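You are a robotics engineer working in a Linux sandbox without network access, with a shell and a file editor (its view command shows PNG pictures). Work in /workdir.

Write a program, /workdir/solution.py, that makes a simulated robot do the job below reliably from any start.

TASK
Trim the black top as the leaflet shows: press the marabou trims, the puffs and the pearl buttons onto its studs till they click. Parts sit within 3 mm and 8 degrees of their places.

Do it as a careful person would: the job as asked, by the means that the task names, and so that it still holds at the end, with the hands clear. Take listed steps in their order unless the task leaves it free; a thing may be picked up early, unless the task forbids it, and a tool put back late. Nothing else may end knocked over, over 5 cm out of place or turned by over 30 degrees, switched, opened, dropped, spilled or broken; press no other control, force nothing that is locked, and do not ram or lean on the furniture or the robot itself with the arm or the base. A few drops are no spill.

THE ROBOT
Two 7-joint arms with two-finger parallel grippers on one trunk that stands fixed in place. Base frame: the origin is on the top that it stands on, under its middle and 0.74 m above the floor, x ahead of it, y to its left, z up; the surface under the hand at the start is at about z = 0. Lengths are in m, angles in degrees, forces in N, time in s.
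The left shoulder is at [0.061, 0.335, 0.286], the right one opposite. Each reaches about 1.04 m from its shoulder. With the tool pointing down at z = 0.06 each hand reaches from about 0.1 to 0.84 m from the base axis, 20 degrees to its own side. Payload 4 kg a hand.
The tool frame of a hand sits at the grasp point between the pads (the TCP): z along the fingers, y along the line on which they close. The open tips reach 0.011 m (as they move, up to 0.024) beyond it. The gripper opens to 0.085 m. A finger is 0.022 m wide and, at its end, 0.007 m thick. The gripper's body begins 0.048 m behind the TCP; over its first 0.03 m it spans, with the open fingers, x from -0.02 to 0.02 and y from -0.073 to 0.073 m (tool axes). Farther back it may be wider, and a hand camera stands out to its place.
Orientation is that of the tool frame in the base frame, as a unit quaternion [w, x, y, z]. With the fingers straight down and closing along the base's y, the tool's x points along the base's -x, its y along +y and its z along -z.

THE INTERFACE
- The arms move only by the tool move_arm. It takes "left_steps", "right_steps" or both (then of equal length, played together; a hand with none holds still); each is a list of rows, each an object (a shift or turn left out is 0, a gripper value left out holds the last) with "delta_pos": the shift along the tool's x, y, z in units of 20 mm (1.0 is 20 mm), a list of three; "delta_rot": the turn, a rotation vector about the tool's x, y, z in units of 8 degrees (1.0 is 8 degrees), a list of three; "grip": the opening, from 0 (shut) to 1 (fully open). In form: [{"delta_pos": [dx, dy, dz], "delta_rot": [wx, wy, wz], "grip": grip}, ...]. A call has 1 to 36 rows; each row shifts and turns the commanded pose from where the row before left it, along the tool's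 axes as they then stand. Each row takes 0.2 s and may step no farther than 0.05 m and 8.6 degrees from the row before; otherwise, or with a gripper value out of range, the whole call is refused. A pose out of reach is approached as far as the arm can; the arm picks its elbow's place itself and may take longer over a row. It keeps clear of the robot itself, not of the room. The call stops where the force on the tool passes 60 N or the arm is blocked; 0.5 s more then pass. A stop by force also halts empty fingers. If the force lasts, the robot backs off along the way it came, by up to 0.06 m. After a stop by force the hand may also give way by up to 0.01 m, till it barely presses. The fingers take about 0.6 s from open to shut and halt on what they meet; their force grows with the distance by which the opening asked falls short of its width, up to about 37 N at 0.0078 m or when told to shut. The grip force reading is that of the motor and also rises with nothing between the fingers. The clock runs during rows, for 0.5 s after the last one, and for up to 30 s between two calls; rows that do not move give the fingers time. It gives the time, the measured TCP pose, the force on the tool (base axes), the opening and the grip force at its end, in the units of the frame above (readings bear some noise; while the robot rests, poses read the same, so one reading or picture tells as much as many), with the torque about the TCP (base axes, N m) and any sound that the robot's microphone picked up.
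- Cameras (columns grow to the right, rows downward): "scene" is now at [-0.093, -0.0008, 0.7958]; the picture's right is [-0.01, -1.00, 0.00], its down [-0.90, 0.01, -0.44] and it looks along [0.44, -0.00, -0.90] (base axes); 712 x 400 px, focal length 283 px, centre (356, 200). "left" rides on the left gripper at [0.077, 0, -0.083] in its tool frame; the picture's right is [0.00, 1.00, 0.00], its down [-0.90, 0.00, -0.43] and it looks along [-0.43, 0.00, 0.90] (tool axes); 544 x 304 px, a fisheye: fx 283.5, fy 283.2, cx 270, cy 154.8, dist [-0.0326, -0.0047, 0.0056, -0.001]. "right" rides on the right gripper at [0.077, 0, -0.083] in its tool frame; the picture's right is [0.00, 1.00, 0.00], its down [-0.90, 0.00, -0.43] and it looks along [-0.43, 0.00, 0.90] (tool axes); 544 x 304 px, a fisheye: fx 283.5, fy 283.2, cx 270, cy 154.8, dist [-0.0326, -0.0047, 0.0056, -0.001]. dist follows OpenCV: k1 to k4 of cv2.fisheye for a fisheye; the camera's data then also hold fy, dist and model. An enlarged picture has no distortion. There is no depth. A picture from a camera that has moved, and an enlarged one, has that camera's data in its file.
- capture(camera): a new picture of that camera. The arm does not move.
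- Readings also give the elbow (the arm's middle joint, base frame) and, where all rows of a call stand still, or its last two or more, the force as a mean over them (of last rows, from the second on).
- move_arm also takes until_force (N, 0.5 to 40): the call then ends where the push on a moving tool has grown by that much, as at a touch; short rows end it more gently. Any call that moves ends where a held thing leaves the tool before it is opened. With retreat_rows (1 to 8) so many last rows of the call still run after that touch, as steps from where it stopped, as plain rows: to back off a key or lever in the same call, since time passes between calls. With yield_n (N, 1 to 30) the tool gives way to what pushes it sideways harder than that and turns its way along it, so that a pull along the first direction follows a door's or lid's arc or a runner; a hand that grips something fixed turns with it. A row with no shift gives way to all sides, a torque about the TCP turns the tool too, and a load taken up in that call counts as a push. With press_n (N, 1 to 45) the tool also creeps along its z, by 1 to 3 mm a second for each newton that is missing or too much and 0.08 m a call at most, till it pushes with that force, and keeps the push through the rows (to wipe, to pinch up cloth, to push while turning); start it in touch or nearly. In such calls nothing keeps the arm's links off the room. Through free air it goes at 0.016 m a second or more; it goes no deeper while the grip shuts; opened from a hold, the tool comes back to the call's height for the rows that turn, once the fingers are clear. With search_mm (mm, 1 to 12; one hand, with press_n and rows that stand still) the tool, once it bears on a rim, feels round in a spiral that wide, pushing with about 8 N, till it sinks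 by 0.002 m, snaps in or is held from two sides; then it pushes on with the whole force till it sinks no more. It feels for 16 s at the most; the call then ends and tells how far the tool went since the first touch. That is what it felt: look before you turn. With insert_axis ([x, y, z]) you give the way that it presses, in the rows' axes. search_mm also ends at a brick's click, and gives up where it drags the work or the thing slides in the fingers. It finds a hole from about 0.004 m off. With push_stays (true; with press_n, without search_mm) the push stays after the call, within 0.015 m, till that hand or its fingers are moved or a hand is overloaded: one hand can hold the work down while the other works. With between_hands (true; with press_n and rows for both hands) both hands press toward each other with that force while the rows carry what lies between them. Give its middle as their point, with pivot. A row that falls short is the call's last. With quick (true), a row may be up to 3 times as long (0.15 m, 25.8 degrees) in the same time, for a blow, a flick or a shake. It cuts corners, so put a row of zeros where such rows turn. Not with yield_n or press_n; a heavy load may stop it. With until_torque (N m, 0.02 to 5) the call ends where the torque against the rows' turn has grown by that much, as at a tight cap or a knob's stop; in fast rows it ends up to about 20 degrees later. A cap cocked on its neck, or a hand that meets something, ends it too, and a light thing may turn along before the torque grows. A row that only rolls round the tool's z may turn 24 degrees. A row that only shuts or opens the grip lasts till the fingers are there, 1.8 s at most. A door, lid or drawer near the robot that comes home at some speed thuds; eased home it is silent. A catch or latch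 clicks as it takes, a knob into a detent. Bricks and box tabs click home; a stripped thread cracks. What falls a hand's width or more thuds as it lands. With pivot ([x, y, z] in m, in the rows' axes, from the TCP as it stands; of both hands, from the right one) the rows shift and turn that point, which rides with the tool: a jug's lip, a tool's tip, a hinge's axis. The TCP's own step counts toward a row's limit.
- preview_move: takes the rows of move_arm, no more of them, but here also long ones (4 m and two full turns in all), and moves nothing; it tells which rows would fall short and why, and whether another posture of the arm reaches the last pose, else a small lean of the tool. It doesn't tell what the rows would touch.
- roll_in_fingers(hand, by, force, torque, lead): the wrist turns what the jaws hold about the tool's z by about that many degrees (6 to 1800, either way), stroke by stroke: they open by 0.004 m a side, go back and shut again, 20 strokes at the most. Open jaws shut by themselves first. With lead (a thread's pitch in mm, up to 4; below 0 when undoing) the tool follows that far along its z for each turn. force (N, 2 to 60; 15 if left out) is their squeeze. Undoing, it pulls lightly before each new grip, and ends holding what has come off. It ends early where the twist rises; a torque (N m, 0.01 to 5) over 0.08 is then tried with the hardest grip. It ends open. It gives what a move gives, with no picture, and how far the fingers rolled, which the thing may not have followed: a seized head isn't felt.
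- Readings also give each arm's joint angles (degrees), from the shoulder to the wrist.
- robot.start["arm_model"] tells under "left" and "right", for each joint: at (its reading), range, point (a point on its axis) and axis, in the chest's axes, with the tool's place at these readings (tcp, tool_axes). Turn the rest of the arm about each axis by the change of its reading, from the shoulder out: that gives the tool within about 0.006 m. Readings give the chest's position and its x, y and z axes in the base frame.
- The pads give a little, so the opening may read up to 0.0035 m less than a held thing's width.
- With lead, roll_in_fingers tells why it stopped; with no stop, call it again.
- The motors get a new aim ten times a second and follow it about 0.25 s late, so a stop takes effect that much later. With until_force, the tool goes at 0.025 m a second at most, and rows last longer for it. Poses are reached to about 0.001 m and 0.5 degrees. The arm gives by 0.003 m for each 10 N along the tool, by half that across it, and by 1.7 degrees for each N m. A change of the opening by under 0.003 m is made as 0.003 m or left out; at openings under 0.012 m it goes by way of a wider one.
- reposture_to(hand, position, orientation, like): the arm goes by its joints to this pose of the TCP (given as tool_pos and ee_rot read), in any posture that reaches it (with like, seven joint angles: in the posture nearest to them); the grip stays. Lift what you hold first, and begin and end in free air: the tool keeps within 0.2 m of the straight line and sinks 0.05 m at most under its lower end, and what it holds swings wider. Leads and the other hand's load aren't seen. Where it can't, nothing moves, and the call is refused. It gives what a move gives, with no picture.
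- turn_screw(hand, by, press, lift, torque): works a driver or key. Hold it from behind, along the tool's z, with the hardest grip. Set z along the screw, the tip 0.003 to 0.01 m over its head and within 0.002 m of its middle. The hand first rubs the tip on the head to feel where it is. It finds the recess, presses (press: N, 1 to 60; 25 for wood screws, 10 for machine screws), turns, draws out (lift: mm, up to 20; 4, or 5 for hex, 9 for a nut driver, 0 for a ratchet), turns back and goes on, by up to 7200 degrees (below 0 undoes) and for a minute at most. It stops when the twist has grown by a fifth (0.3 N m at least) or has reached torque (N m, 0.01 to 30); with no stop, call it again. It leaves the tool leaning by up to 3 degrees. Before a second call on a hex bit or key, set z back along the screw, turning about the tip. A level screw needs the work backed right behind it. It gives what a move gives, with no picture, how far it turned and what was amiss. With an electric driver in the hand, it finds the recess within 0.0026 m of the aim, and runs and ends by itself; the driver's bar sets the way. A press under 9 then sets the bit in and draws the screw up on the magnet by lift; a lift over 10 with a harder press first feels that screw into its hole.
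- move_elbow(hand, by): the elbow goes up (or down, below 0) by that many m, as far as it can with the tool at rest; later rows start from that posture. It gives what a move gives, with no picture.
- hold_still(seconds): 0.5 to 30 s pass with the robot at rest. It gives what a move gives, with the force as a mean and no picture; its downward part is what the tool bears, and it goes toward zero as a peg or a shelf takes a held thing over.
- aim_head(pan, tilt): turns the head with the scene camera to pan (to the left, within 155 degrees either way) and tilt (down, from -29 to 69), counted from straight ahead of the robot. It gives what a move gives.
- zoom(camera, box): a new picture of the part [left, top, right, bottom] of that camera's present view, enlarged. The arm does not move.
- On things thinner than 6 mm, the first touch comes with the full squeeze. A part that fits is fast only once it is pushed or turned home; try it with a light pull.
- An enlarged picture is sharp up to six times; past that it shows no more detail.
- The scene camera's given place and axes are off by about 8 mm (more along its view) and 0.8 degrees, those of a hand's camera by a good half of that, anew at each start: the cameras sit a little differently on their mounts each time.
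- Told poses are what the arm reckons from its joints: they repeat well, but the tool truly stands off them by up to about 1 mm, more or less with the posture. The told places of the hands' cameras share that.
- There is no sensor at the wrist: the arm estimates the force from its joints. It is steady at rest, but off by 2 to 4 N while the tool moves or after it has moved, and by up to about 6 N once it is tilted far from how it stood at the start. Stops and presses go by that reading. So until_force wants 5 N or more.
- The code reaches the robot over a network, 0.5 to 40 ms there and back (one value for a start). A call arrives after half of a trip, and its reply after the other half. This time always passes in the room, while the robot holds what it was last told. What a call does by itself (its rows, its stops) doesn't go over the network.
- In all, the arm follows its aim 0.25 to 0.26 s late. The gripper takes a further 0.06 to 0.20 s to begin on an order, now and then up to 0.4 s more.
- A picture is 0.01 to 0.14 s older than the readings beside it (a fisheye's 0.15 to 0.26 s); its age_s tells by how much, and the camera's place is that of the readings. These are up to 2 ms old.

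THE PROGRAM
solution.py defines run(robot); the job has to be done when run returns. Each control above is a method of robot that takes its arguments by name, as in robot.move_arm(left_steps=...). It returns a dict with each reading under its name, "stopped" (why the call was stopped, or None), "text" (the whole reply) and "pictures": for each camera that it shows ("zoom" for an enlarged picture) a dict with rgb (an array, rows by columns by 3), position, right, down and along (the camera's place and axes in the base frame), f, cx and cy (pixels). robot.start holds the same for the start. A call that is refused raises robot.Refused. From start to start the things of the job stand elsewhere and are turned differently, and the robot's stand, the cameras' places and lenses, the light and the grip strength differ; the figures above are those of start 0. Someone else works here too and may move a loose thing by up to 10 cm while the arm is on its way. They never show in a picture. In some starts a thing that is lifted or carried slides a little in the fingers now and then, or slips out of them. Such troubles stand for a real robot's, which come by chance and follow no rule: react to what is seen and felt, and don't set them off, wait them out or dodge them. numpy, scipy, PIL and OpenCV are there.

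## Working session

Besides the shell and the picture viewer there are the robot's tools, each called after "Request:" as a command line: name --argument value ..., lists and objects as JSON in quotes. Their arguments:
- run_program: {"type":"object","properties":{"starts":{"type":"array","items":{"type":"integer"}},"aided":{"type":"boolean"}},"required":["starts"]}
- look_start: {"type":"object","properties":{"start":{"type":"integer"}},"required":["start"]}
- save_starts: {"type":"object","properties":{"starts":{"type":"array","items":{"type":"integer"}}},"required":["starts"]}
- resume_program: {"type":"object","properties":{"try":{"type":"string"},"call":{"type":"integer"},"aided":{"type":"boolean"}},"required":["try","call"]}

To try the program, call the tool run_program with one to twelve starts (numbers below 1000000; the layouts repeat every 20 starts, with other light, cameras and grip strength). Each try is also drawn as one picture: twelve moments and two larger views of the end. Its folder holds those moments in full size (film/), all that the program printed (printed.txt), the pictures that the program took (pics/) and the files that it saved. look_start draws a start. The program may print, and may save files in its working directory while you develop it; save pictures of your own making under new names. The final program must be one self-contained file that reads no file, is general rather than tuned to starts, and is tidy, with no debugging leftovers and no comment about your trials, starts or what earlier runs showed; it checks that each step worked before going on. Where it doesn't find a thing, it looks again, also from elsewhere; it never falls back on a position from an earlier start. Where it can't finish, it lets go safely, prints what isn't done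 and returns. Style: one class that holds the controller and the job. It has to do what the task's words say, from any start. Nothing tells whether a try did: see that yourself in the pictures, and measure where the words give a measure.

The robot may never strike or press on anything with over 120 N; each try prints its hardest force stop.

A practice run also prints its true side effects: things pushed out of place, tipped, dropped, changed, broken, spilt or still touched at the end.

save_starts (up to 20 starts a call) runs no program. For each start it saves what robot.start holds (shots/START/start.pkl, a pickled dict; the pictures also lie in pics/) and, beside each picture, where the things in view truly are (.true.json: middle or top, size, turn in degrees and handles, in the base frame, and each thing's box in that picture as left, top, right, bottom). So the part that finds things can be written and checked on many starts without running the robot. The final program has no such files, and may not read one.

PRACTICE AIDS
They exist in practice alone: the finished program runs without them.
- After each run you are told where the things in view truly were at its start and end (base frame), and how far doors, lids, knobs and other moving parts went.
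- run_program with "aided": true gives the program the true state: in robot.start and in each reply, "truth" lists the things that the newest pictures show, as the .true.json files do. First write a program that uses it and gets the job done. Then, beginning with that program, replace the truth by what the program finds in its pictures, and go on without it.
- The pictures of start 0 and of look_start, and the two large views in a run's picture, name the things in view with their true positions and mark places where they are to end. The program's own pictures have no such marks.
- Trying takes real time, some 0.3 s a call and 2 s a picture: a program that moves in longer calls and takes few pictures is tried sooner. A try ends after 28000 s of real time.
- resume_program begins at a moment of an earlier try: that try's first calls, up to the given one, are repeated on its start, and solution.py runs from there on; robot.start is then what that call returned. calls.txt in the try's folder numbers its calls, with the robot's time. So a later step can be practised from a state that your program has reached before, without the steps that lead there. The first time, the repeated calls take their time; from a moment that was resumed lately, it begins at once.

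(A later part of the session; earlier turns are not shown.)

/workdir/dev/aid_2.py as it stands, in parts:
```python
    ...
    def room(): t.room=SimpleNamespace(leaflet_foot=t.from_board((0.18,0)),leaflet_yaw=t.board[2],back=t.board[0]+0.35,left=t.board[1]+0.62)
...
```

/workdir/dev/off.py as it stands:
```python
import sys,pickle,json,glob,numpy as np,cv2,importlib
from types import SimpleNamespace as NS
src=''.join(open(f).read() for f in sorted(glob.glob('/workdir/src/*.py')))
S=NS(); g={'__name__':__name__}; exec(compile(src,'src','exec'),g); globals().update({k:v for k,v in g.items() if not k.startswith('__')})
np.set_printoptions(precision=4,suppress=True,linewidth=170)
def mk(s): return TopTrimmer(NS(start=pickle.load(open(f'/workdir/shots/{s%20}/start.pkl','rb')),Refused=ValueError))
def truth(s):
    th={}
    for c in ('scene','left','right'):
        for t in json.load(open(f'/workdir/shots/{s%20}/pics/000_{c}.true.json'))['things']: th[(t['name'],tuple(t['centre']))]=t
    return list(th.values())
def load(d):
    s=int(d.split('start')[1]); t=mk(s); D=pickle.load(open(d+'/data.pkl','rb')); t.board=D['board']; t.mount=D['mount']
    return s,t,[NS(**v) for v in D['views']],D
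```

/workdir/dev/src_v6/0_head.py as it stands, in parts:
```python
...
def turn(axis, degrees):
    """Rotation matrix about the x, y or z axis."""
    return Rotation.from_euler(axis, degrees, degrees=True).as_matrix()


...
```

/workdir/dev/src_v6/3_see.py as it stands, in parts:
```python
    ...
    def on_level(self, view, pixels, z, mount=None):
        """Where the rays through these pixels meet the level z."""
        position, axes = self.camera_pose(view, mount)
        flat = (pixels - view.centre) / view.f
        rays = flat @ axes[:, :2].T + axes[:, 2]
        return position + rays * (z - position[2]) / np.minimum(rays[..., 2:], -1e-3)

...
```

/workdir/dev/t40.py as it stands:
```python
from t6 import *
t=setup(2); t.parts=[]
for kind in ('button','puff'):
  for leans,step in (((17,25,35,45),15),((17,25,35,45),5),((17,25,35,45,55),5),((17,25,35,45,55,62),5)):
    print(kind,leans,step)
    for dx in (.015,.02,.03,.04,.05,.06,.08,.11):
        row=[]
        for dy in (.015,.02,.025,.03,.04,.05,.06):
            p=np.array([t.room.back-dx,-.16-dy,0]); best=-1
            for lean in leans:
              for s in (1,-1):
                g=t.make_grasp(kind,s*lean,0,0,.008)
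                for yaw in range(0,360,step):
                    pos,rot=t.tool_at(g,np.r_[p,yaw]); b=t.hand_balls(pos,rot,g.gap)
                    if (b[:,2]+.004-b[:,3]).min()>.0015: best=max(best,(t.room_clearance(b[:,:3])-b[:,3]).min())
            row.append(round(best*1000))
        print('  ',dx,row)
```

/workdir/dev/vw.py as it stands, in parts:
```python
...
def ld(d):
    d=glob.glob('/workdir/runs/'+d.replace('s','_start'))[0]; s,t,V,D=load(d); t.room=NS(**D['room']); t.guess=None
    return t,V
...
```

```bash
cd /workdir/dev; python3 t40.py; cat t6.py
```

```text
button (17, 25, 35, 45) 15
   0.015 [-11, -11, -11, -10, -5, -5, -2]
   0.02 [-11, -6, -6, -6, 0, 0, 3]
   0.03 [-10, -6, -1, 4, 4, 10, 10]
   0.04 [-5, 0, 0, 4, 14, 14, 20]
   0.05 [-5, 0, 5, 10, 14, 24, 24]
   0.06 [-2, 3, 5, 10, 20, 24, 34]
   0.08 [3, 8, 12, 13, 23, 30, 40]
   0.11 [3, 8, 13, 18, 28, 38, 43]
button (17, 25, 35, 45) 5
   0.015 [-11, -10, -8, -6, -5, -3, 0]
   0.02 [-10, -6, -5, -3, 0, 1, 3]
   0.03 [-6, -3, 0, 4, 7, 10, 11]
   0.04 [-5, 0, 4, 7, 14, 17, 20]
   0.05 [-3, 1, 5, 10, 17, 24, 27]
   0.06 [0, 3, 7, 11, 20, 27, 34]
   0.08 [3, 8, 12, 15, 23, 31, 40]
   0.11 [3, 8, 13, 18, 28, 38, 45]
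button (17, 25, 35, 45, 55) 5
   0.015 [-7, -6, -5, -5, -3, -2, 1]
   0.02 [-6, -2, -1, 0, 1, 2, 5]
   0.03 [-5, 0, 4, 8, 10, 11, 12]
   0.04 [-3, 1, 5, 10, 18, 20, 21]
   0.05 [-2, 2, 7, 11, 20, 28, 30]
   0.06 [1, 5, 8, 12, 21, 30, 38]
   0.08 [4, 9, 13, 16, 25, 32, 41]
   0.11 [4, 9, 14, 19, 29, 39, 46]
button (17, 25, 35, 45, 55, 62) 5
   0.015 [-6, -5, -4, -3, -2, 0, 2]
   0.02 [-5, -1, 0, 1, 2, 4, 6]
   0.03 [-3, 1, 5, 9, 11, 12, 14]
   0.04 [-2, 2, 7, 11, 19, 21, 22]
   0.05 [0, 4, 8, 12, 21, 29, 31]
   0.06 [2, 6, 10, 14, 22, 31, 39]
   0.08 [5, 10, 14, 17, 26, 34, 42]
   0.11 [5, 10, 15, 20, 30, 40, 47]
puff (17, 25, 35, 45) 15
   0.015 [-16, -16, -16, -13, -9, -7, -4]
   0.02 [-16, -11, -11, -11, -4, -4, 1]
   0.03 [-13, -11, -6, -1, -1, 6, 6]
   0.04 [-9, -4, -3, -1, 9, 9, 16]
   0.05 [-7, -4, 1, 6, 9, 19, 19]
   0.06 [-4, 1, 3, 6, 16, 19, 29]
   0.08 [3, 8, 10, 11, 21, 26, 36]
   0.11 [3, 8, 13, 18, 28, 38, 41]
puff (17, 25, 35, 45) 5
   0.015 [-16, -15, -12, -10, -7, -6, -2]
   0.02 [-15, -11, -10, -7, -4, -2, 1]
   0.03 [-10, -7, -5, -1, 3, 6, 8]
   0.04 [-7, -4, 0, 3, 9, 13, 16]
   0.05 [-6, -2, 3, 6, 13, 19, 23]
   0.06 [-2, 1, 4, 8, 16, 23, 29]
   0.08 [3, 8, 10, 14, 21, 28, 36]
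   0.11 [3, 8, 13, 18, 28, 38, 44]
puff (17, 25, 35, 45, 55) 5
   0.015 [-12, -11, -10, -9, -6, -4, 0]
   0.02 [-11, -7, -6, -5, -2, 1, 3]
   0.03 [-9, -5, -1, 3, 5, 8, 11]
   0.04 [-6, -2, 1, 5, 13, 15, 18]
   0.05 [-4, 1, 4, 8, 15, 23, 25]
   0.06 [0, 3, 6, 11, 18, 25, 33]
   0.08 [4, 9, 12, 15, 23, 31, 38]
   0.11 [4, 9, 14, 19, 29, 39, 45]
puff (17, 25, 35, 45, 55, 62) 5
   0.015 [-11, -9, -8, -8, -5, -3, 1]
   0.02 [-9, -6, -4, -3, -1, 2, 4]
   0.03 [-8, -3, 1, 4, 7, 9, 12]
   0.04 [-5, -1, 2, 7, 14, 17, 19]
   0.05 [-3, 2, 5, 9, 17, 24, 27]
   0.06 [1, 4, 7, 12, 19, 27, 34]
   0.08 [5, 10, 13, 16, 24, 32, 39]
   0.11 [5, 10, 15, 20, 30, 40, 46]
# offline planning check on true layouts
from off import *
import time,sys
from multiprocessing import Pool
def setup(s,seed=0):
    t=mk(s); T=truth(s); L=[x for x in T if 'leaf' in x['name']][0]
    bx=min((.266,.316,.366),key=lambda b:abs(L['centre'][0]-.275-b)); by=round(L['centre'][1]/.05+1e-9)*.05
    t.scene_view=t.make_view('scene',t.robot.start['pictures']['scene']); b=t.spot_top(t.scene_view); by=round(b[1]/.05)*.05
    t.board=np.array([bx,by,0.]); t.room=NS(leaflet=np.r_[L['centre'][:2],L['yaw']+90],back=bx+.378,left=by+.644)
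    t.out_of_sight=lambda p:np.zeros(len(p))
    for x in T:
        if x is L or 'top' in x['name'].split()[-1]: continue
        k='button' if 'button' in x['name'] else 'puff' if 'puff' in x['name'] else 'white trim' if x['centre'][1]>by else 'black trim'
        t.parts.append(Part(k,np.r_[x['centre'][:2],0],x['yaw'] if 'trim' in k else 0.))
    t.resting={h:t.robot_balls(h,t.rest_posture(h)) for h in HANDS}
    if seed:
        r=np.random.default_rng(seed*100+s)
        for p in t.parts:
            for _ in range(50):
                a=r.uniform(0,6.3); q=Part(p.kind,p.pos+r.uniform(.04,.1)*np.array([np.cos(a),np.sin(a),0]),p.yaw+r.uniform(-30,30)*('trim' in p.kind))
                o=t.outline(q); o[:,2]=.006
                if t.on_table(o,.01).all() and t.room_clearance(o).min()>.02 and t.obstacle_gaps(o+UP*.01,p).min()>.012: p.pos,p.yaw=q.pos,q.yaw; break
    return t
def one(a):
    s,seed=a; t=setup(s,seed); out=f'{s} n={len(t.parts)} b={t.board[:2]} '; worst=0
    for kind,pl in PLACES.items():
        for xy in pl:
            place=Part(kind,t.from_board(xy,SEAT_Z),90. if 'trim' in kind else 0.)
            t.places.append(place)
            for tries in range(5):
                c=[p for p in t.parts if p.kind==kind]
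                if not c: out+=' ?'; break
                t0=time.time()
                try: P=t.make_plan(c,place)
                except RuntimeError: P=None
                worst=max(worst,time.time()-t0)
                if not P: out+=f' FAIL({kind},{[(p.pos[:2].round(3).tolist(),round(p.yaw)) for p in c]})'; break
                e=Rotation.from_matrix(pointing_down(0).T@P.grasp.rot).as_euler('YXZ',degrees=True).round().astype(int)
                out+=f' {kind[0:2]}{P.hand[0].upper()}{e[0] or ""}'+(f'r{e[1]}' if e[1] else '')+('!!' if P.keep<.006 else '!' if P.keep<.01 else '')
                t.parts.remove(P.part)
                if P.target is place: t.placed.append(place); break
                t.parts.append(P.target); out+='>'
    return out+f' {worst:.1f}s'
if __name__=='__main__':
    seed=int(sys.argv[1]) if len(sys.argv)>1 else 0
    with Pool(2) as p:
        for o in p.imap(one,[(s,seed) for s in range(20)]): print(o,flush=True)
```

```bash
cd /workdir; cat src/4_parts.py
```

```text
    # ------------------------------------------------------------------ the room

    def guess_room(self):
        """Until they are measured, the leaflet and the walls are taken to be close round the board."""
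        leaflet = self.from_board((BOARD_MIDDLE[0] + BOARD_HALF[0] + LEAFLET_FOOT[0] + 0.01, 0.0))
        self.room = SimpleNamespace(leaflet=np.r_[leaflet[:2], self.board[2]],
                                    back=leaflet[0] + LEAFLET_FOOT[0], left=leaflet[1] + 0.6)

    def measure_leaflet(self, view):
        """Fits the light face of the leaflet to the picture by its top and side edges."""
        slope = LEAFLET_RIDGE - LEAFLET_FOOT * [-1, 1, 1]
        sides = [(LEAFLET_RIDGE * [1, side, 1] - share * slope, [0, side, 0])
                 for side in (-1, 1) for share in np.linspace(0.05, 0.9, 14)]
        ridge = [(LEAFLET_RIDGE * [1, share, 1], slope / np.linalg.norm(slope)) for share in np.linspace(-1, 1, 20)]
        edge, outward = (np.array(column, float) for column in zip(*sides, *ridge))
        bright = cv2.GaussianBlur(self.brightness(view), (0, 0), 1.0)
        x, y, yaw = self.room.leaflet
        shifts = np.array(list(itertools.product(np.arange(-0.03, 0.04, 0.002), np.arange(-0.06, 0.06, 0.002), [0])))
        best = (0.0, self.room.leaflet)
        for twist in yaw + np.arange(-6, 7):
            inner, outer = (self.sample(view, bright, (edge + step * outward) @ turn("z", twist).T
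                                        + [x, y, 0] + shifts[:, None]) for step in (-0.002, 0.002))
            score = np.clip(np.nan_to_num(inner - outer), -0.05, 0.2).mean(axis=1)
            if score.max() > best[0]:
                best = (score.max(), np.r_[shifts[score.argmax(), :2] + [x, y], twist])
        self.room.leaflet = best[1]

    def measure_walls(self, views):
        """The walls stand where the table's colour ends, behind the leaflet and to the left."""
        x, y, _ = self.room.leaflet
        across = np.arange(0.26, 0.55, 0.005)
        scans = {"back": (x + np.arange(0.03, 0.2, 0.002), np.r_[y - across, y + across], (0, 1, 2)),
                 "left": (y + np.arange(0.45, 0.8, 0.002), np.arange(x - 0.4, x + 0.05, 0.005), (1, 0, 2))}
        for wall, (out, along, order) in scans.items():
            grid = lattice(out, along)[..., order]
            tints = []
            for view in views:
                tint = self.tints(view)[1]
                tint[self.robot_mask(view) | self.leaflet_mask(view)] = np.nan
                tints.append(self.sample(view, tint, grid))
            tint = np.hstack(tints)
            rise = tint[6:] - tint[:-6]
            rise = np.clip(np.nan_to_num(rise), -0.15, 0.15).sum(axis=1) / np.maximum(np.isfinite(rise).sum(axis=1), 20)
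            if rise.max() > 0.03:
                top = np.maximum(rise - 0.7 * rise.max(), 0) * (np.abs(np.arange(len(rise)) - rise.argmax()) < 8)
                setattr(self.room, wall, np.average(out[3:-3], weights=top))

    def measure_room(self):
        """With both arms at rest: fits the head's camera to the studs, then finds leaflet and walls."""
        self.call("aim_head", pan=float(heading(self.board[:2] - self.scene_view.position[:2]) / 2), tilt=62)
        self.scene_view = self.look("scene")
        view = self.scene_look(np.vstack([self.from_board(STUDS * 1.4, STUD_Z),
                                          self.from_board([(0.38, 0.25), (0.38, -0.25)], 0.28)]))
        pixels, which = self.match_studs(view, 0.04)
        if len(which) >= 9:
            self.mount["scene"] = self.fit_studs([(view, pixels, which)], free_board=False)[0]
        self.measure_leaflet(view)
        self.measure_walls(self.table_views())

    def table_views(self):
        """Enlarged pictures from the head of the table's two halves, and of the board."""
        areas = [[(x, side * y) for x in (-0.32, 0.42) for y in (-0.03, 0.68)] for side in (1, -1)]
        return [self.scene_look(self.from_board(area)) for area in areas + [corners(BOARD_MIDDLE, BOARD_HALF + 0.04)]]

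    # ------------------------------------------------------------------ the parts

    @staticmethod
    def tints(view):
        """Redness and blueness of each pixel, and its brightness."""
        blur = 1.2 if view.camera in HANDS else 0.9
        red, green, blue = np.log(cv2.GaussianBlur(view.rgb.astype(np.float32), (0, 0), blur) + 6).transpose(2, 0, 1)
        return red - green, blue - green, cv2.GaussianBlur(view.rgb.astype(np.float32).mean(axis=2), (0, 0), 0.6)

    def finger_blocks(self, pos, rot, gap):
        """Convex blocks that cover the fingers and the palm, as the hand's own camera sees them."""
        half = gap / 2
        shapes = [[(0.012, half, half + 0.009, 0.025), (0.012, half - 0.001, half + 0.012, -0.016)],
                  [(0.008, half + 0.004, half + 0.016, 0.016), (0.015, half + 0.002, half + 0.032, -0.012)],
                  [(0.02, half + 0.002, half + 0.042, -0.014), (0.021, 0.012, 0.078, -0.05)],
                  [(0.022, 0.0, 0.078, -0.047), (0.04, 0.0, 0.06, -0.075)]]
        blocks = [np.array([(sign * x, y, z) for x, near, far, z in shape for y in (near, far) for sign in (-1, 1)])
                  for shape in shapes]
        return [block * [1, side, 1] @ rot.T + pos for block in blocks for side in (-1, 1)]

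    def silhouette(self, view, blocks):
        """The pixels that these convex blocks cover."""
        mask = np.zeros(view.rgb.shape[:2], np.uint8)
        position, axes = self.camera_pose(view)
        for block in blocks:
            depth = (block - position) @ axes[:, 2] - 0.02
            ahead, behind = block[depth > 0], block[depth <= 0]
            if len(ahead):
                share = depth[depth > 0][:, None] / (depth[depth > 0][:, None] - depth[depth <= 0])
                cuts = ahead[:, None] + share[..., None] * (behind - ahead[:, None])
                pixels = self.project(view, np.vstack([ahead, cuts.reshape(-1, 3)]))
                cv2.fillConvexPoly(mask, cv2.convexHull(np.clip(pixels, -2e4, 2e4).round().astype(np.int32)), 1)
        return mask > 0

    def robot_mask(self, view):
        """The pixels in which the robot may be seen."""
        blocks = [corners(PLATE_MIDDLE, PLATE_HALF + 0.005)]
        ring = np.array([(np.cos(a), np.sin(a), 0) for a in np.radians(np.arange(0, 360, 30))])
        posts = [(arm.shoulder * [1, 1, 0], arm.shoulder, 0.053) for arm in self.arms.values()]
        posts += MAST[:-1] if view.camera == "scene" else MAST
        blocks += [np.vstack([a + ring * radius, b + ring * radius]) for a, b, radius in posts]
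        balls = []
        for hand, (pos, rot, gap) in view.tools.items():
            balls += self.arm_balls(hand, view.joints[hand])
            if hand == view.camera:
                blocks += self.finger_blocks(pos, rot, gap)
            else:
                balls.append(self.hand_balls(pos, rot, gap) + [0, 0, 0, 0.01])
        for ball in np.vstack(balls):
            ray = ball[:3] - view.position
            facing = Rotation.align_vectors([ray / np.linalg.norm(ray)], [UP])[0].as_matrix()
            blocks.append(ball[:3] + ring @ facing.T * ball[3] * 1.1)
        return self.silhouette(view, blocks)

    def leaflet_mask(self, view):
        """The pixels in which the leaflet may be seen."""
        x, y, yaw = self.room.leaflet
        wedge = np.vstack([corners(0, LEAFLET_FOOT + 0.004), LEAFLET_RIDGE * [1, 1.02, 1.02],
                           LEAFLET_RIDGE * [1, -1.02, 1.02]])
        return self.silhouette(view, [wedge @ turn("z", yaw).T + [x, y, 0]])

    def board_mask(self, view):
        """The pixels in which the board, its wooden base or its two brackets may be seen."""
        boxes = [corners(np.r_[BOARD_MIDDLE, BOARD_Z / 2], np.r_[BOARD_HALF + 0.003, BOARD_Z / 2]),
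                 corners(BASE_MIDDLE, BASE_HALF + [0.001, 0.001, 0])]
        boxes += [corners(BRACKET_MIDDLE * [1, side, 1], BRACKET_HALF + 0.002) for side in (-1, 1)]
        return self.silhouette(view, [self.from_board(box[:, :2]) + box * UP for box in boxes])

    def on_table(self, points, margin=0.0):
        """Whether these points lie over the table."""
        local = self.to_board(points)
        return ((points[..., 0] < self.room.back - margin) & (points[..., 1] < self.room.left - margin)
                & (local[..., 0] > TABLE_FRONT + margin) & (local[..., 1] > TABLE_RIGHT + margin))

    def read_colours(self, view):
        """Adds to a view the pixels of each kind, those foreign to the job, and all that don't show the table."""
        if hasattr(view, "masks"):
            return
        red, blue, bright = self.tints(view)
        spots = self.on_level(view, np.indices(bright.shape)[::-1].transpose(1, 2, 0), 0.0)
        view.foreign = self.robot_mask(view) | ~self.on_table(spots, 0.003)
        view.hidden = view.foreign | self.leaflet_mask(view) | self.board_mask(view)
        bare = ~view.hidden & self.on_table(spots, 0.02)
        if bare.mean() > 0.05 or view.camera not in self.table_tint:
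            bare &= bright > 0.6 * np.percentile(bright[bare], 80)
            self.table_tint[view.camera] = [np.median(channel[bare]) for channel in (red, blue, bright)]
        table_red, table_blue, table_bright = self.table_tint[view.camera]
        ground = cv2.medianBlur(bright.astype(np.uint8), 41)
        far = np.linalg.norm(spots - view.position, axis=2) > 0.24
        pearl = (bright > 1.12 * ground) & far
        red, blue, bright = red - table_red, blue - table_blue, bright / table_bright
        gold = (blue - red < np.where(far, -0.12, -0.2)) & (blue < -0.08) & (bright > 0.1)
        pearl &= view.hidden | ndimage.binary_dilation(gold & ~view.hidden, iterations=10)
        dark = bright < (0.25 if view.camera in HANDS else 0.33)
        view.masks = {"button": gold | (pearl & ndimage.binary_dilation(gold, iterations=10)),
                      "white trim": (blue - red > 0.06) & (red < 0.06) & (bright > 0.42),
                      "black trim": dark & (red < 0.12) & (blue > -0.1),
                      "puff": (red > 0.2) & (blue > 0.1)}

    @staticmethod
    def outline(part):
        """Points on a part's convex shape."""
        shape = KINDS[part.kind]
        angles = np.radians(np.arange(7.5, 360, 15))
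        points = np.array([(radius * np.cos(a) + np.sign(np.cos(a)) * shape.half, radius * np.sin(a), z)
                           for radius, z in shape.outline for a in angles])
        return points @ turn("z", part.yaw).T + part.pos

    def fit_part(self, view, kind, blob):
        """The part on the table whose outline matches a blob, or None."""
        pixels = np.argwhere(blob)[:, ::-1]
        hull = cv2.convexHull(pixels.astype(np.float32))[:, 0]
        flat = self.on_level(view, hull, KINDS[kind].waist)
        middle, (length, width), angle = cv2.minAreaRect(flat[:, :2].astype(np.float32))
        guess = np.r_[middle, np.radians(angle + 90 * (width > length))]
        angles = np.radians(np.arange(0, 360, 10))
        ways = np.column_stack([np.cos(angles), np.sin(angles)])
        outermost = hull[(hull @ ways.T).argmax(axis=0)]
        unsure = ndimage.binary_dilation(view.hidden, iterations=3, border_value=1)
        free = ~unsure[tuple(outermost[:, ::-1].astype(int).T)]
        if free.mean() < 0.4:
            return None
        ways, extent = ways[free], (outermost * ways).sum(axis=1)[free] + 0.5
        shape = self.outline(Part(kind, np.zeros(3)))
        pixel = np.linalg.norm(flat.mean(axis=0) - view.position) / view.f

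        def misses(x):
            points = shape @ cv2.Rodrigues(UP * x[2])[0].T + [x[0], x[1], 0.0]
            reach = (self.project(view, points) @ ways.T).max(axis=0)
            return np.r_[(reach - extent) * pixel, 2e-3 * (x[2] - guess[2])]

        fit = least_squares(misses, guess, loss="soft_l1", f_scale=0.001, x_scale=[1, 1, 20])
        misfit = np.sqrt(np.mean(fit.fun ** 2))
        allowed = pixel + (0.003 if kind in self.dropped else 0.0012)
        if misfit > allowed or len(pixels) < {"button": 0.0, "puff": 0.55}.get(kind, 0.7) * cv2.contourArea(hull):
            return None
        return Part(kind, np.r_[fit.x[:2], 0.0], np.degrees(fit.x[2]) if KINDS[kind].half else 0.0, free.mean())

    @staticmethod
    def match_shape(kind, grid, layers):
        """The best score of a part's shape on maps over a grid, and the part that has it.

        A layer is a map, a band of distances outward from the part's edge, and the weight of the map's mean there.
        """
        shape, step = KINDS[kind], grid[1, 0] - grid[0, 0]
        count = int((shape.half + shape.radius + 0.006) / np.linalg.norm(step))
        span = np.arange(-count, count + 1) * np.linalg.norm(step)
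        matches = []
        for yaw in range(0, 180, 3) if shape.half else (0,):
            reach = turn("z", yaw)[:, 0] * shape.half
            outward = to_segment(lattice(span, span), -reach, reach) - shape.radius
            score = 0.0
            for image, near, far, weight in layers:
                band = (outward > near) & (outward < far)
                score = score + cv2.filter2D(np.float32(image), -1, np.float32(band * weight / band.sum()))
            matches.append((score.max(), Part(kind, grid.reshape(-1, 3)[score.argmax()].copy(), heading(step) + yaw)))
        return max(matches, key=lambda match: match[0])

    def split_blob(self, view, kind, blob, middle):
        """The parts that make up a blob, if it is one of several that touch."""
        span = np.arange(-0.13, 0.13, 0.0012)
        grid = middle + lattice(span, span)
        left = np.nan_to_num(self.sample(view, np.float32(blob), grid))
        area, parts = left.sum(), []
        while len(parts) < 3 and left.sum() > 0.25 * area:
            score, part = self.match_shape(kind, grid, [(left, -1, -0.001, 1), (left, 0.002, 0.006, -0.5)])
            if score < 0.65:
                break
            parts.append(replace(part, pos=part.pos * [1, 1, 0], whole=0.75))
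            left[self.part_clearance(grid, parts[-1]) < 0.002] = 0
        return parts if len(parts) > 1 and left.sum() < 0.25 * area else []

    def find_parts(self, view):
        """The parts in a picture that lie on the table."""
        self.read_colours(view)
        found = []
        for kind, mask in view.masks.items():
            shape = KINDS[kind]
            tidy, span = (cv2.MORPH_CLOSE, 5) if kind == "button" else (cv2.MORPH_OPEN, 3)
            mask = cv2.morphologyEx(np.uint8(mask & ~view.hidden), tidy, np.ones((span, span), np.uint8))
            if kind == "black trim" and kind in self.dropped:
                # The bright sockets of one that has toppled would cut off its ends.
                mask = cv2.morphologyEx(mask, cv2.MORPH_CLOSE, np.ones((13, 13), np.uint8))
            labels, _ = ndimage.label(mask, np.ones((3, 3)))
            for index, box in enumerate(ndimage.find_objects(labels), 1):
                pixel = np.array([(side.start + side.stop) / 2 for side in box[::-1]])
                middle = self.on_level(view, pixel, shape.waist)
                size = np.hypot(*labels[box].shape) * np.linalg.norm(middle - view.position) / view.f
                if 0.4 < size / (2 * shape.radius + 2 * shape.half) < 3.5:
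                    part = self.fit_part(view, kind, labels == index)
                    found += [part] if part else self.split_blob(view, kind, labels == index, middle)
        return found

    def shows(self, view, points):
        """Whether a picture shows these points near the table."""
        self.read_colours(view)
        ahead = (points - view.position) @ view.axes[:, 2] > 0.02
        return ahead & (self.sample(view, np.float32(view.hidden), points[None])[0] < 0.5) if len(points) else ahead

    def out_of_sight(self, points):
        return ~np.any([self.shows(view, points) for view in self.overview], axis=0)

    def is_gone(self, view, part):
        """Whether a picture shows the spot where a part lay, and little of its colour there."""
        outline = self.outline(part)
        if self.shows(view, outline).mean() < 0.75:
            return False
        return view.masks[part.kind][self.silhouette(view, [outline]) & ~view.hidden].mean() < KINDS[part.kind].cover

    def note_parts(self, view):
        """Brings the list of loose parts up to date with a picture."""
        standing = [part for part in self.parts if part.tilt == 0]
        self.parts = [part for part in self.parts if not self.is_gone(view, part)]
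        for part in self.find_parts(view):
            if part.kind in self.dropped and not any(
                    other.kind == part.kind and np.linalg.norm(other.pos - part.pos) < 0.008 for other in standing):
                part.tilt = None
            twins = [other for other in self.loose(part.kind) if self.part_clearance(part.pos, other) < 0.004]
            if part.whole > 0.7 or not twins:
                self.parts = [other for other in self.parts if other not in twins] + [part]

    def loose(self, kind):
        return [part for part in self.parts if part.kind == kind]

    def survey(self):
        """Looks over the table from the head, with both arms out of the way."""
        self.park(*HANDS)
        self.overview = self.table_views()
        for view in self.overview:
            self.note_parts(view)

    def peer_at(self, spot, distance):
        """A picture of a spot of the table from a hand's camera, or None if none gets a sight of it."""
        for pitch, hand in itertools.product((10, 30, -15), self.nearer_hands(spot)):
            options = []
            for yaw in range(0, 360, 30):
                rot = pointing_down(yaw, pitch)
                eye = spot - rot @ [-0.2, 0, 1] * distance
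                q = self.posture(hand, eye - rot @ HAND_CAMERA, rot)
                if q is not None and self.room_clearance(np.linspace(spot, eye, 8)[1:]).min() > 0.01:
                    room = self.clearance(hand, q, self.gap(hand), self.resting[self.other(hand)])
                    options += [(abs(q[0]) + abs(q[6]), yaw, q)] if room > 0.03 and abs(q[0]) < 2.0 else []
            if options:
                self.park(self.other(hand))
                if self.attempt(self.swing, hand, min(options)[2]):
                    return self.look(hand, WIDE)
        return None

    def search(self, kind):
        """Looks for a part with the hands: where the head can't see, then all over the table from nearer by."""
        table = self.board_grid(np.arange(-0.39, 0.37, 0.03), np.arange(-0.57, 0.63, 0.03)).reshape(-1, 3)
        table = table[self.on_table(table, 0.01) & (self.room_clearance(table) > 0.012)]
        table = table[self.off_board(table) > 0.015]
        around = [turn("z", side)[:, 0] * 0.015 for side in (0, 120, 240)]
        for cells, distance in ((table[self.out_of_sight(table)], 0.31), (table, 0.24)):
            while len(cells) and not self.loose(kind):
                crowd = (np.linalg.norm(cells[:, None] - cells, axis=2) < 0.08).sum(axis=1)
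                spot = cells[(crowd / (np.linalg.norm(cells[:, :2] - self.board[:2], axis=1) + 0.05) ** 3).argmax()]
                view = self.peer_at(spot, distance)
                done = np.linalg.norm(cells - spot, axis=1) < 0.04
                if view:
                    self.note_parts(view)
                    done |= np.all([self.shows(view, cells + step) for step in around], axis=0)
                cells = cells[~done]

    def off_board(self, points):
        """How far these points lie outside the board, seen from above."""
        return beyond(np.abs(self.to_board(points)[..., :2] - BOARD_MIDDLE) - BOARD_HALF)
```

```bash
cd /workdir/dev; cat vw.py; python3 t39.py; ls ../runs | tail -30; cat ../runs/037_start102/printed.txt | tail -20; ls ../runs/037_start102/pics | wc -l
```

```text
# vw.py cols size run:index ... : contact sheet of logged views with masks
from off import *
def ld(d):
    d=glob.glob('/workdir/runs/'+d.replace('s','_start'))[0]; s,t,V,D=load(d); t.room=NS(**D['room']); t.guess=None
    return t,V
if __name__=='__main__':
    cols,size=int(sys.argv[1]),int(sys.argv[2]); ims=[]; C={}
    for a in sys.argv[3:]:
        d,idx=a.split(':')
        if d not in C:
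            C[d]=ld(d)
        t,V=C[d]
        for i in idx.split(','):
            m=i.endswith('m'); v=V[int(i.rstrip('m'))]; im=v.rgb[...,::-1].copy()
            if m:
                for u in V[1:7]: t.read_colours(u)
                t.read_colours(v); h=v.hidden; im[h]=im[h]*0.6+[60,0,0]
                for k,c in zip(v.masks,[(0,255,255),(255,255,0),(0,0,255),(255,0,255)]): im[v.masks[k]&~v.foreign]=im[v.masks[k]&~v.foreign]*.5+np.array(c)*.5
                print(d,i,[(p.kind,p.pos[:2].round(4).tolist(),round(p.yaw),round(p.whole,2)) for p in t.find_parts(v)])
            k=size/max(im.shape[:2]); im=cv2.resize(im,None,fx=k,fy=k,interpolation=cv2.INTER_AREA); o=np.zeros((size,size,3),'u1'); o[:im.shape[0],:im.shape[1]]=im[:size,:size]
            cv2.putText(o,f'{d}:{i}',(3,12),0,.4,(0,0,255)); ims.append(o)
    ims+=[ims[0]*0]*(-len(ims)%cols)
    cv2.imwrite('/workdir/v/a.png',np.vstack([np.hstack(ims[i:i+cols]) for i in range(0,len(ims),cols)]))
034_start0
034_start12
034_start3
034_start7
035_start21
035_start23
035_start25
035_start27
035_start40
035_start49
035_start52
035_start54
036_start22
036_start24
036_start26
036_start28
036_start35
036_start54
037_start100
037_start101
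037_start102
037_start103
037_start104
037_start105
037_start106
037_start107
037_start108
037_start109
037_start110
037_start111
[  38.4 s] left camera fitted to the studs within 0.13 mm
[  67.7 s] right camera fitted to the studs within 0.11 mm
[ 178.9 s] the fingers aren't round the button
[ 187.4 s] the button can't be reached
[ 214.2 s] the button can't be reached
[ 241.4 s] the button can't be reached
[ 267.8 s] the button can't be reached
[ 293.9 s] the button can't be reached
[ 321.2 s] the button can't be reached
[ 348.8 s] the button can't be reached
[ 376.4 s] the button can't be reached
[ 404.7 s] the button can't be reached
[ 430.8 s] the button can't be reached
[ 455.7 s] the button can't be reached
Not done: button.
258
```

View /workdir/v/a.png

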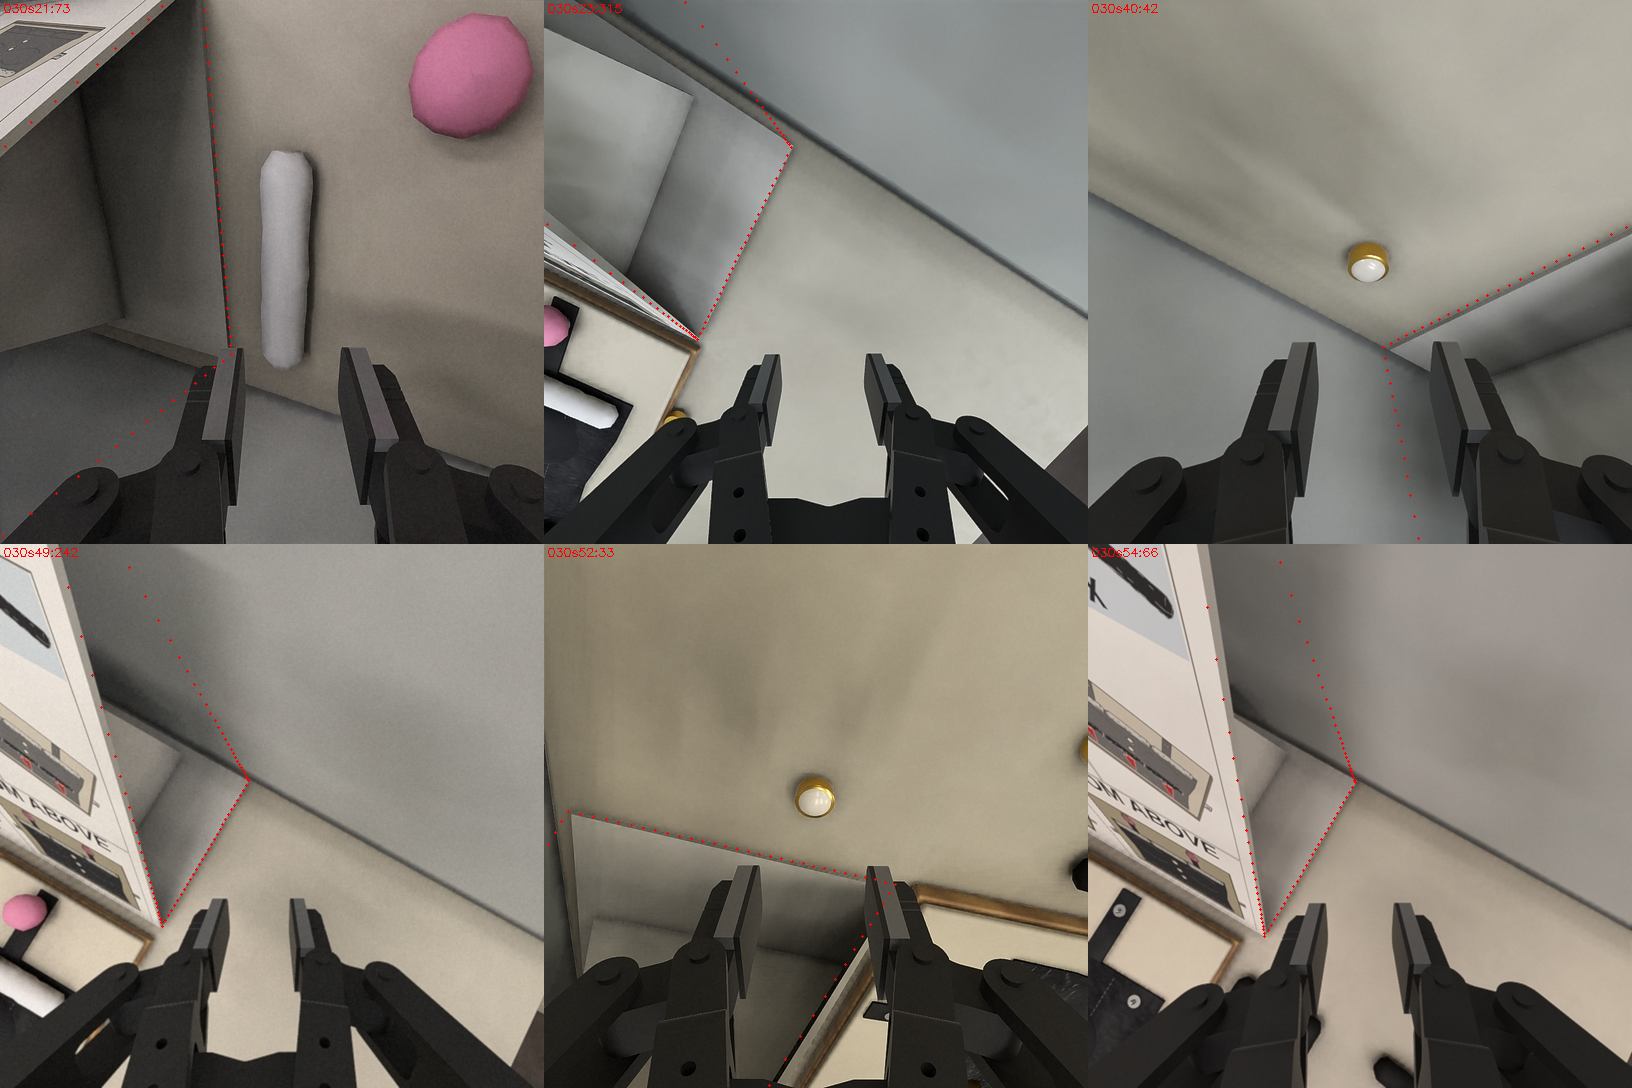

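```bash
cd /workdir/dev; cat > t41.py <<'E'
from vw import *
for name,i,px in (('030s23',315,[(149,96),(88,272),(248,146),(155,340)]),('030s21',73,[(123,318),(82,95),(230,350)]),('030s52',33,[(50,374),(28,270)]),('030s49',242,[(180,208),(249,236)]),('030s54',66,[(200,208),(268,238)])):
    t,V=ld(name); x,y,yaw=t.room.leaflet; v=V[i]
    P=t.on_level(v,np.array(px,float),0.002); L=(P-[x,y,0])@turn('z',yaw)
    print(name,L[:,:2].round(4).tolist(),'wall',round(t.room.back-x,4))
E
python3 t41.py
```

```text
030s23 [[0.0876, -0.1269], [-0.0659, -0.1323], [0.0969, -0.2101], [-0.0956, -0.2119]] wall 0.1059
030s21 [[0.0898, 0.1232], [-0.0518, 0.128], [0.0915, 0.2105]] wall 0.1075
030s52 [[0.0851, -0.1244], [0.0935, -0.2105]] wall 0.1011
030s49 [[0.0862, -0.1228], [0.0969, -0.2101]] wall 0.101
030s54 [[0.0891, -0.1282], [0.0966, -0.2109]] wall 0.0999
```

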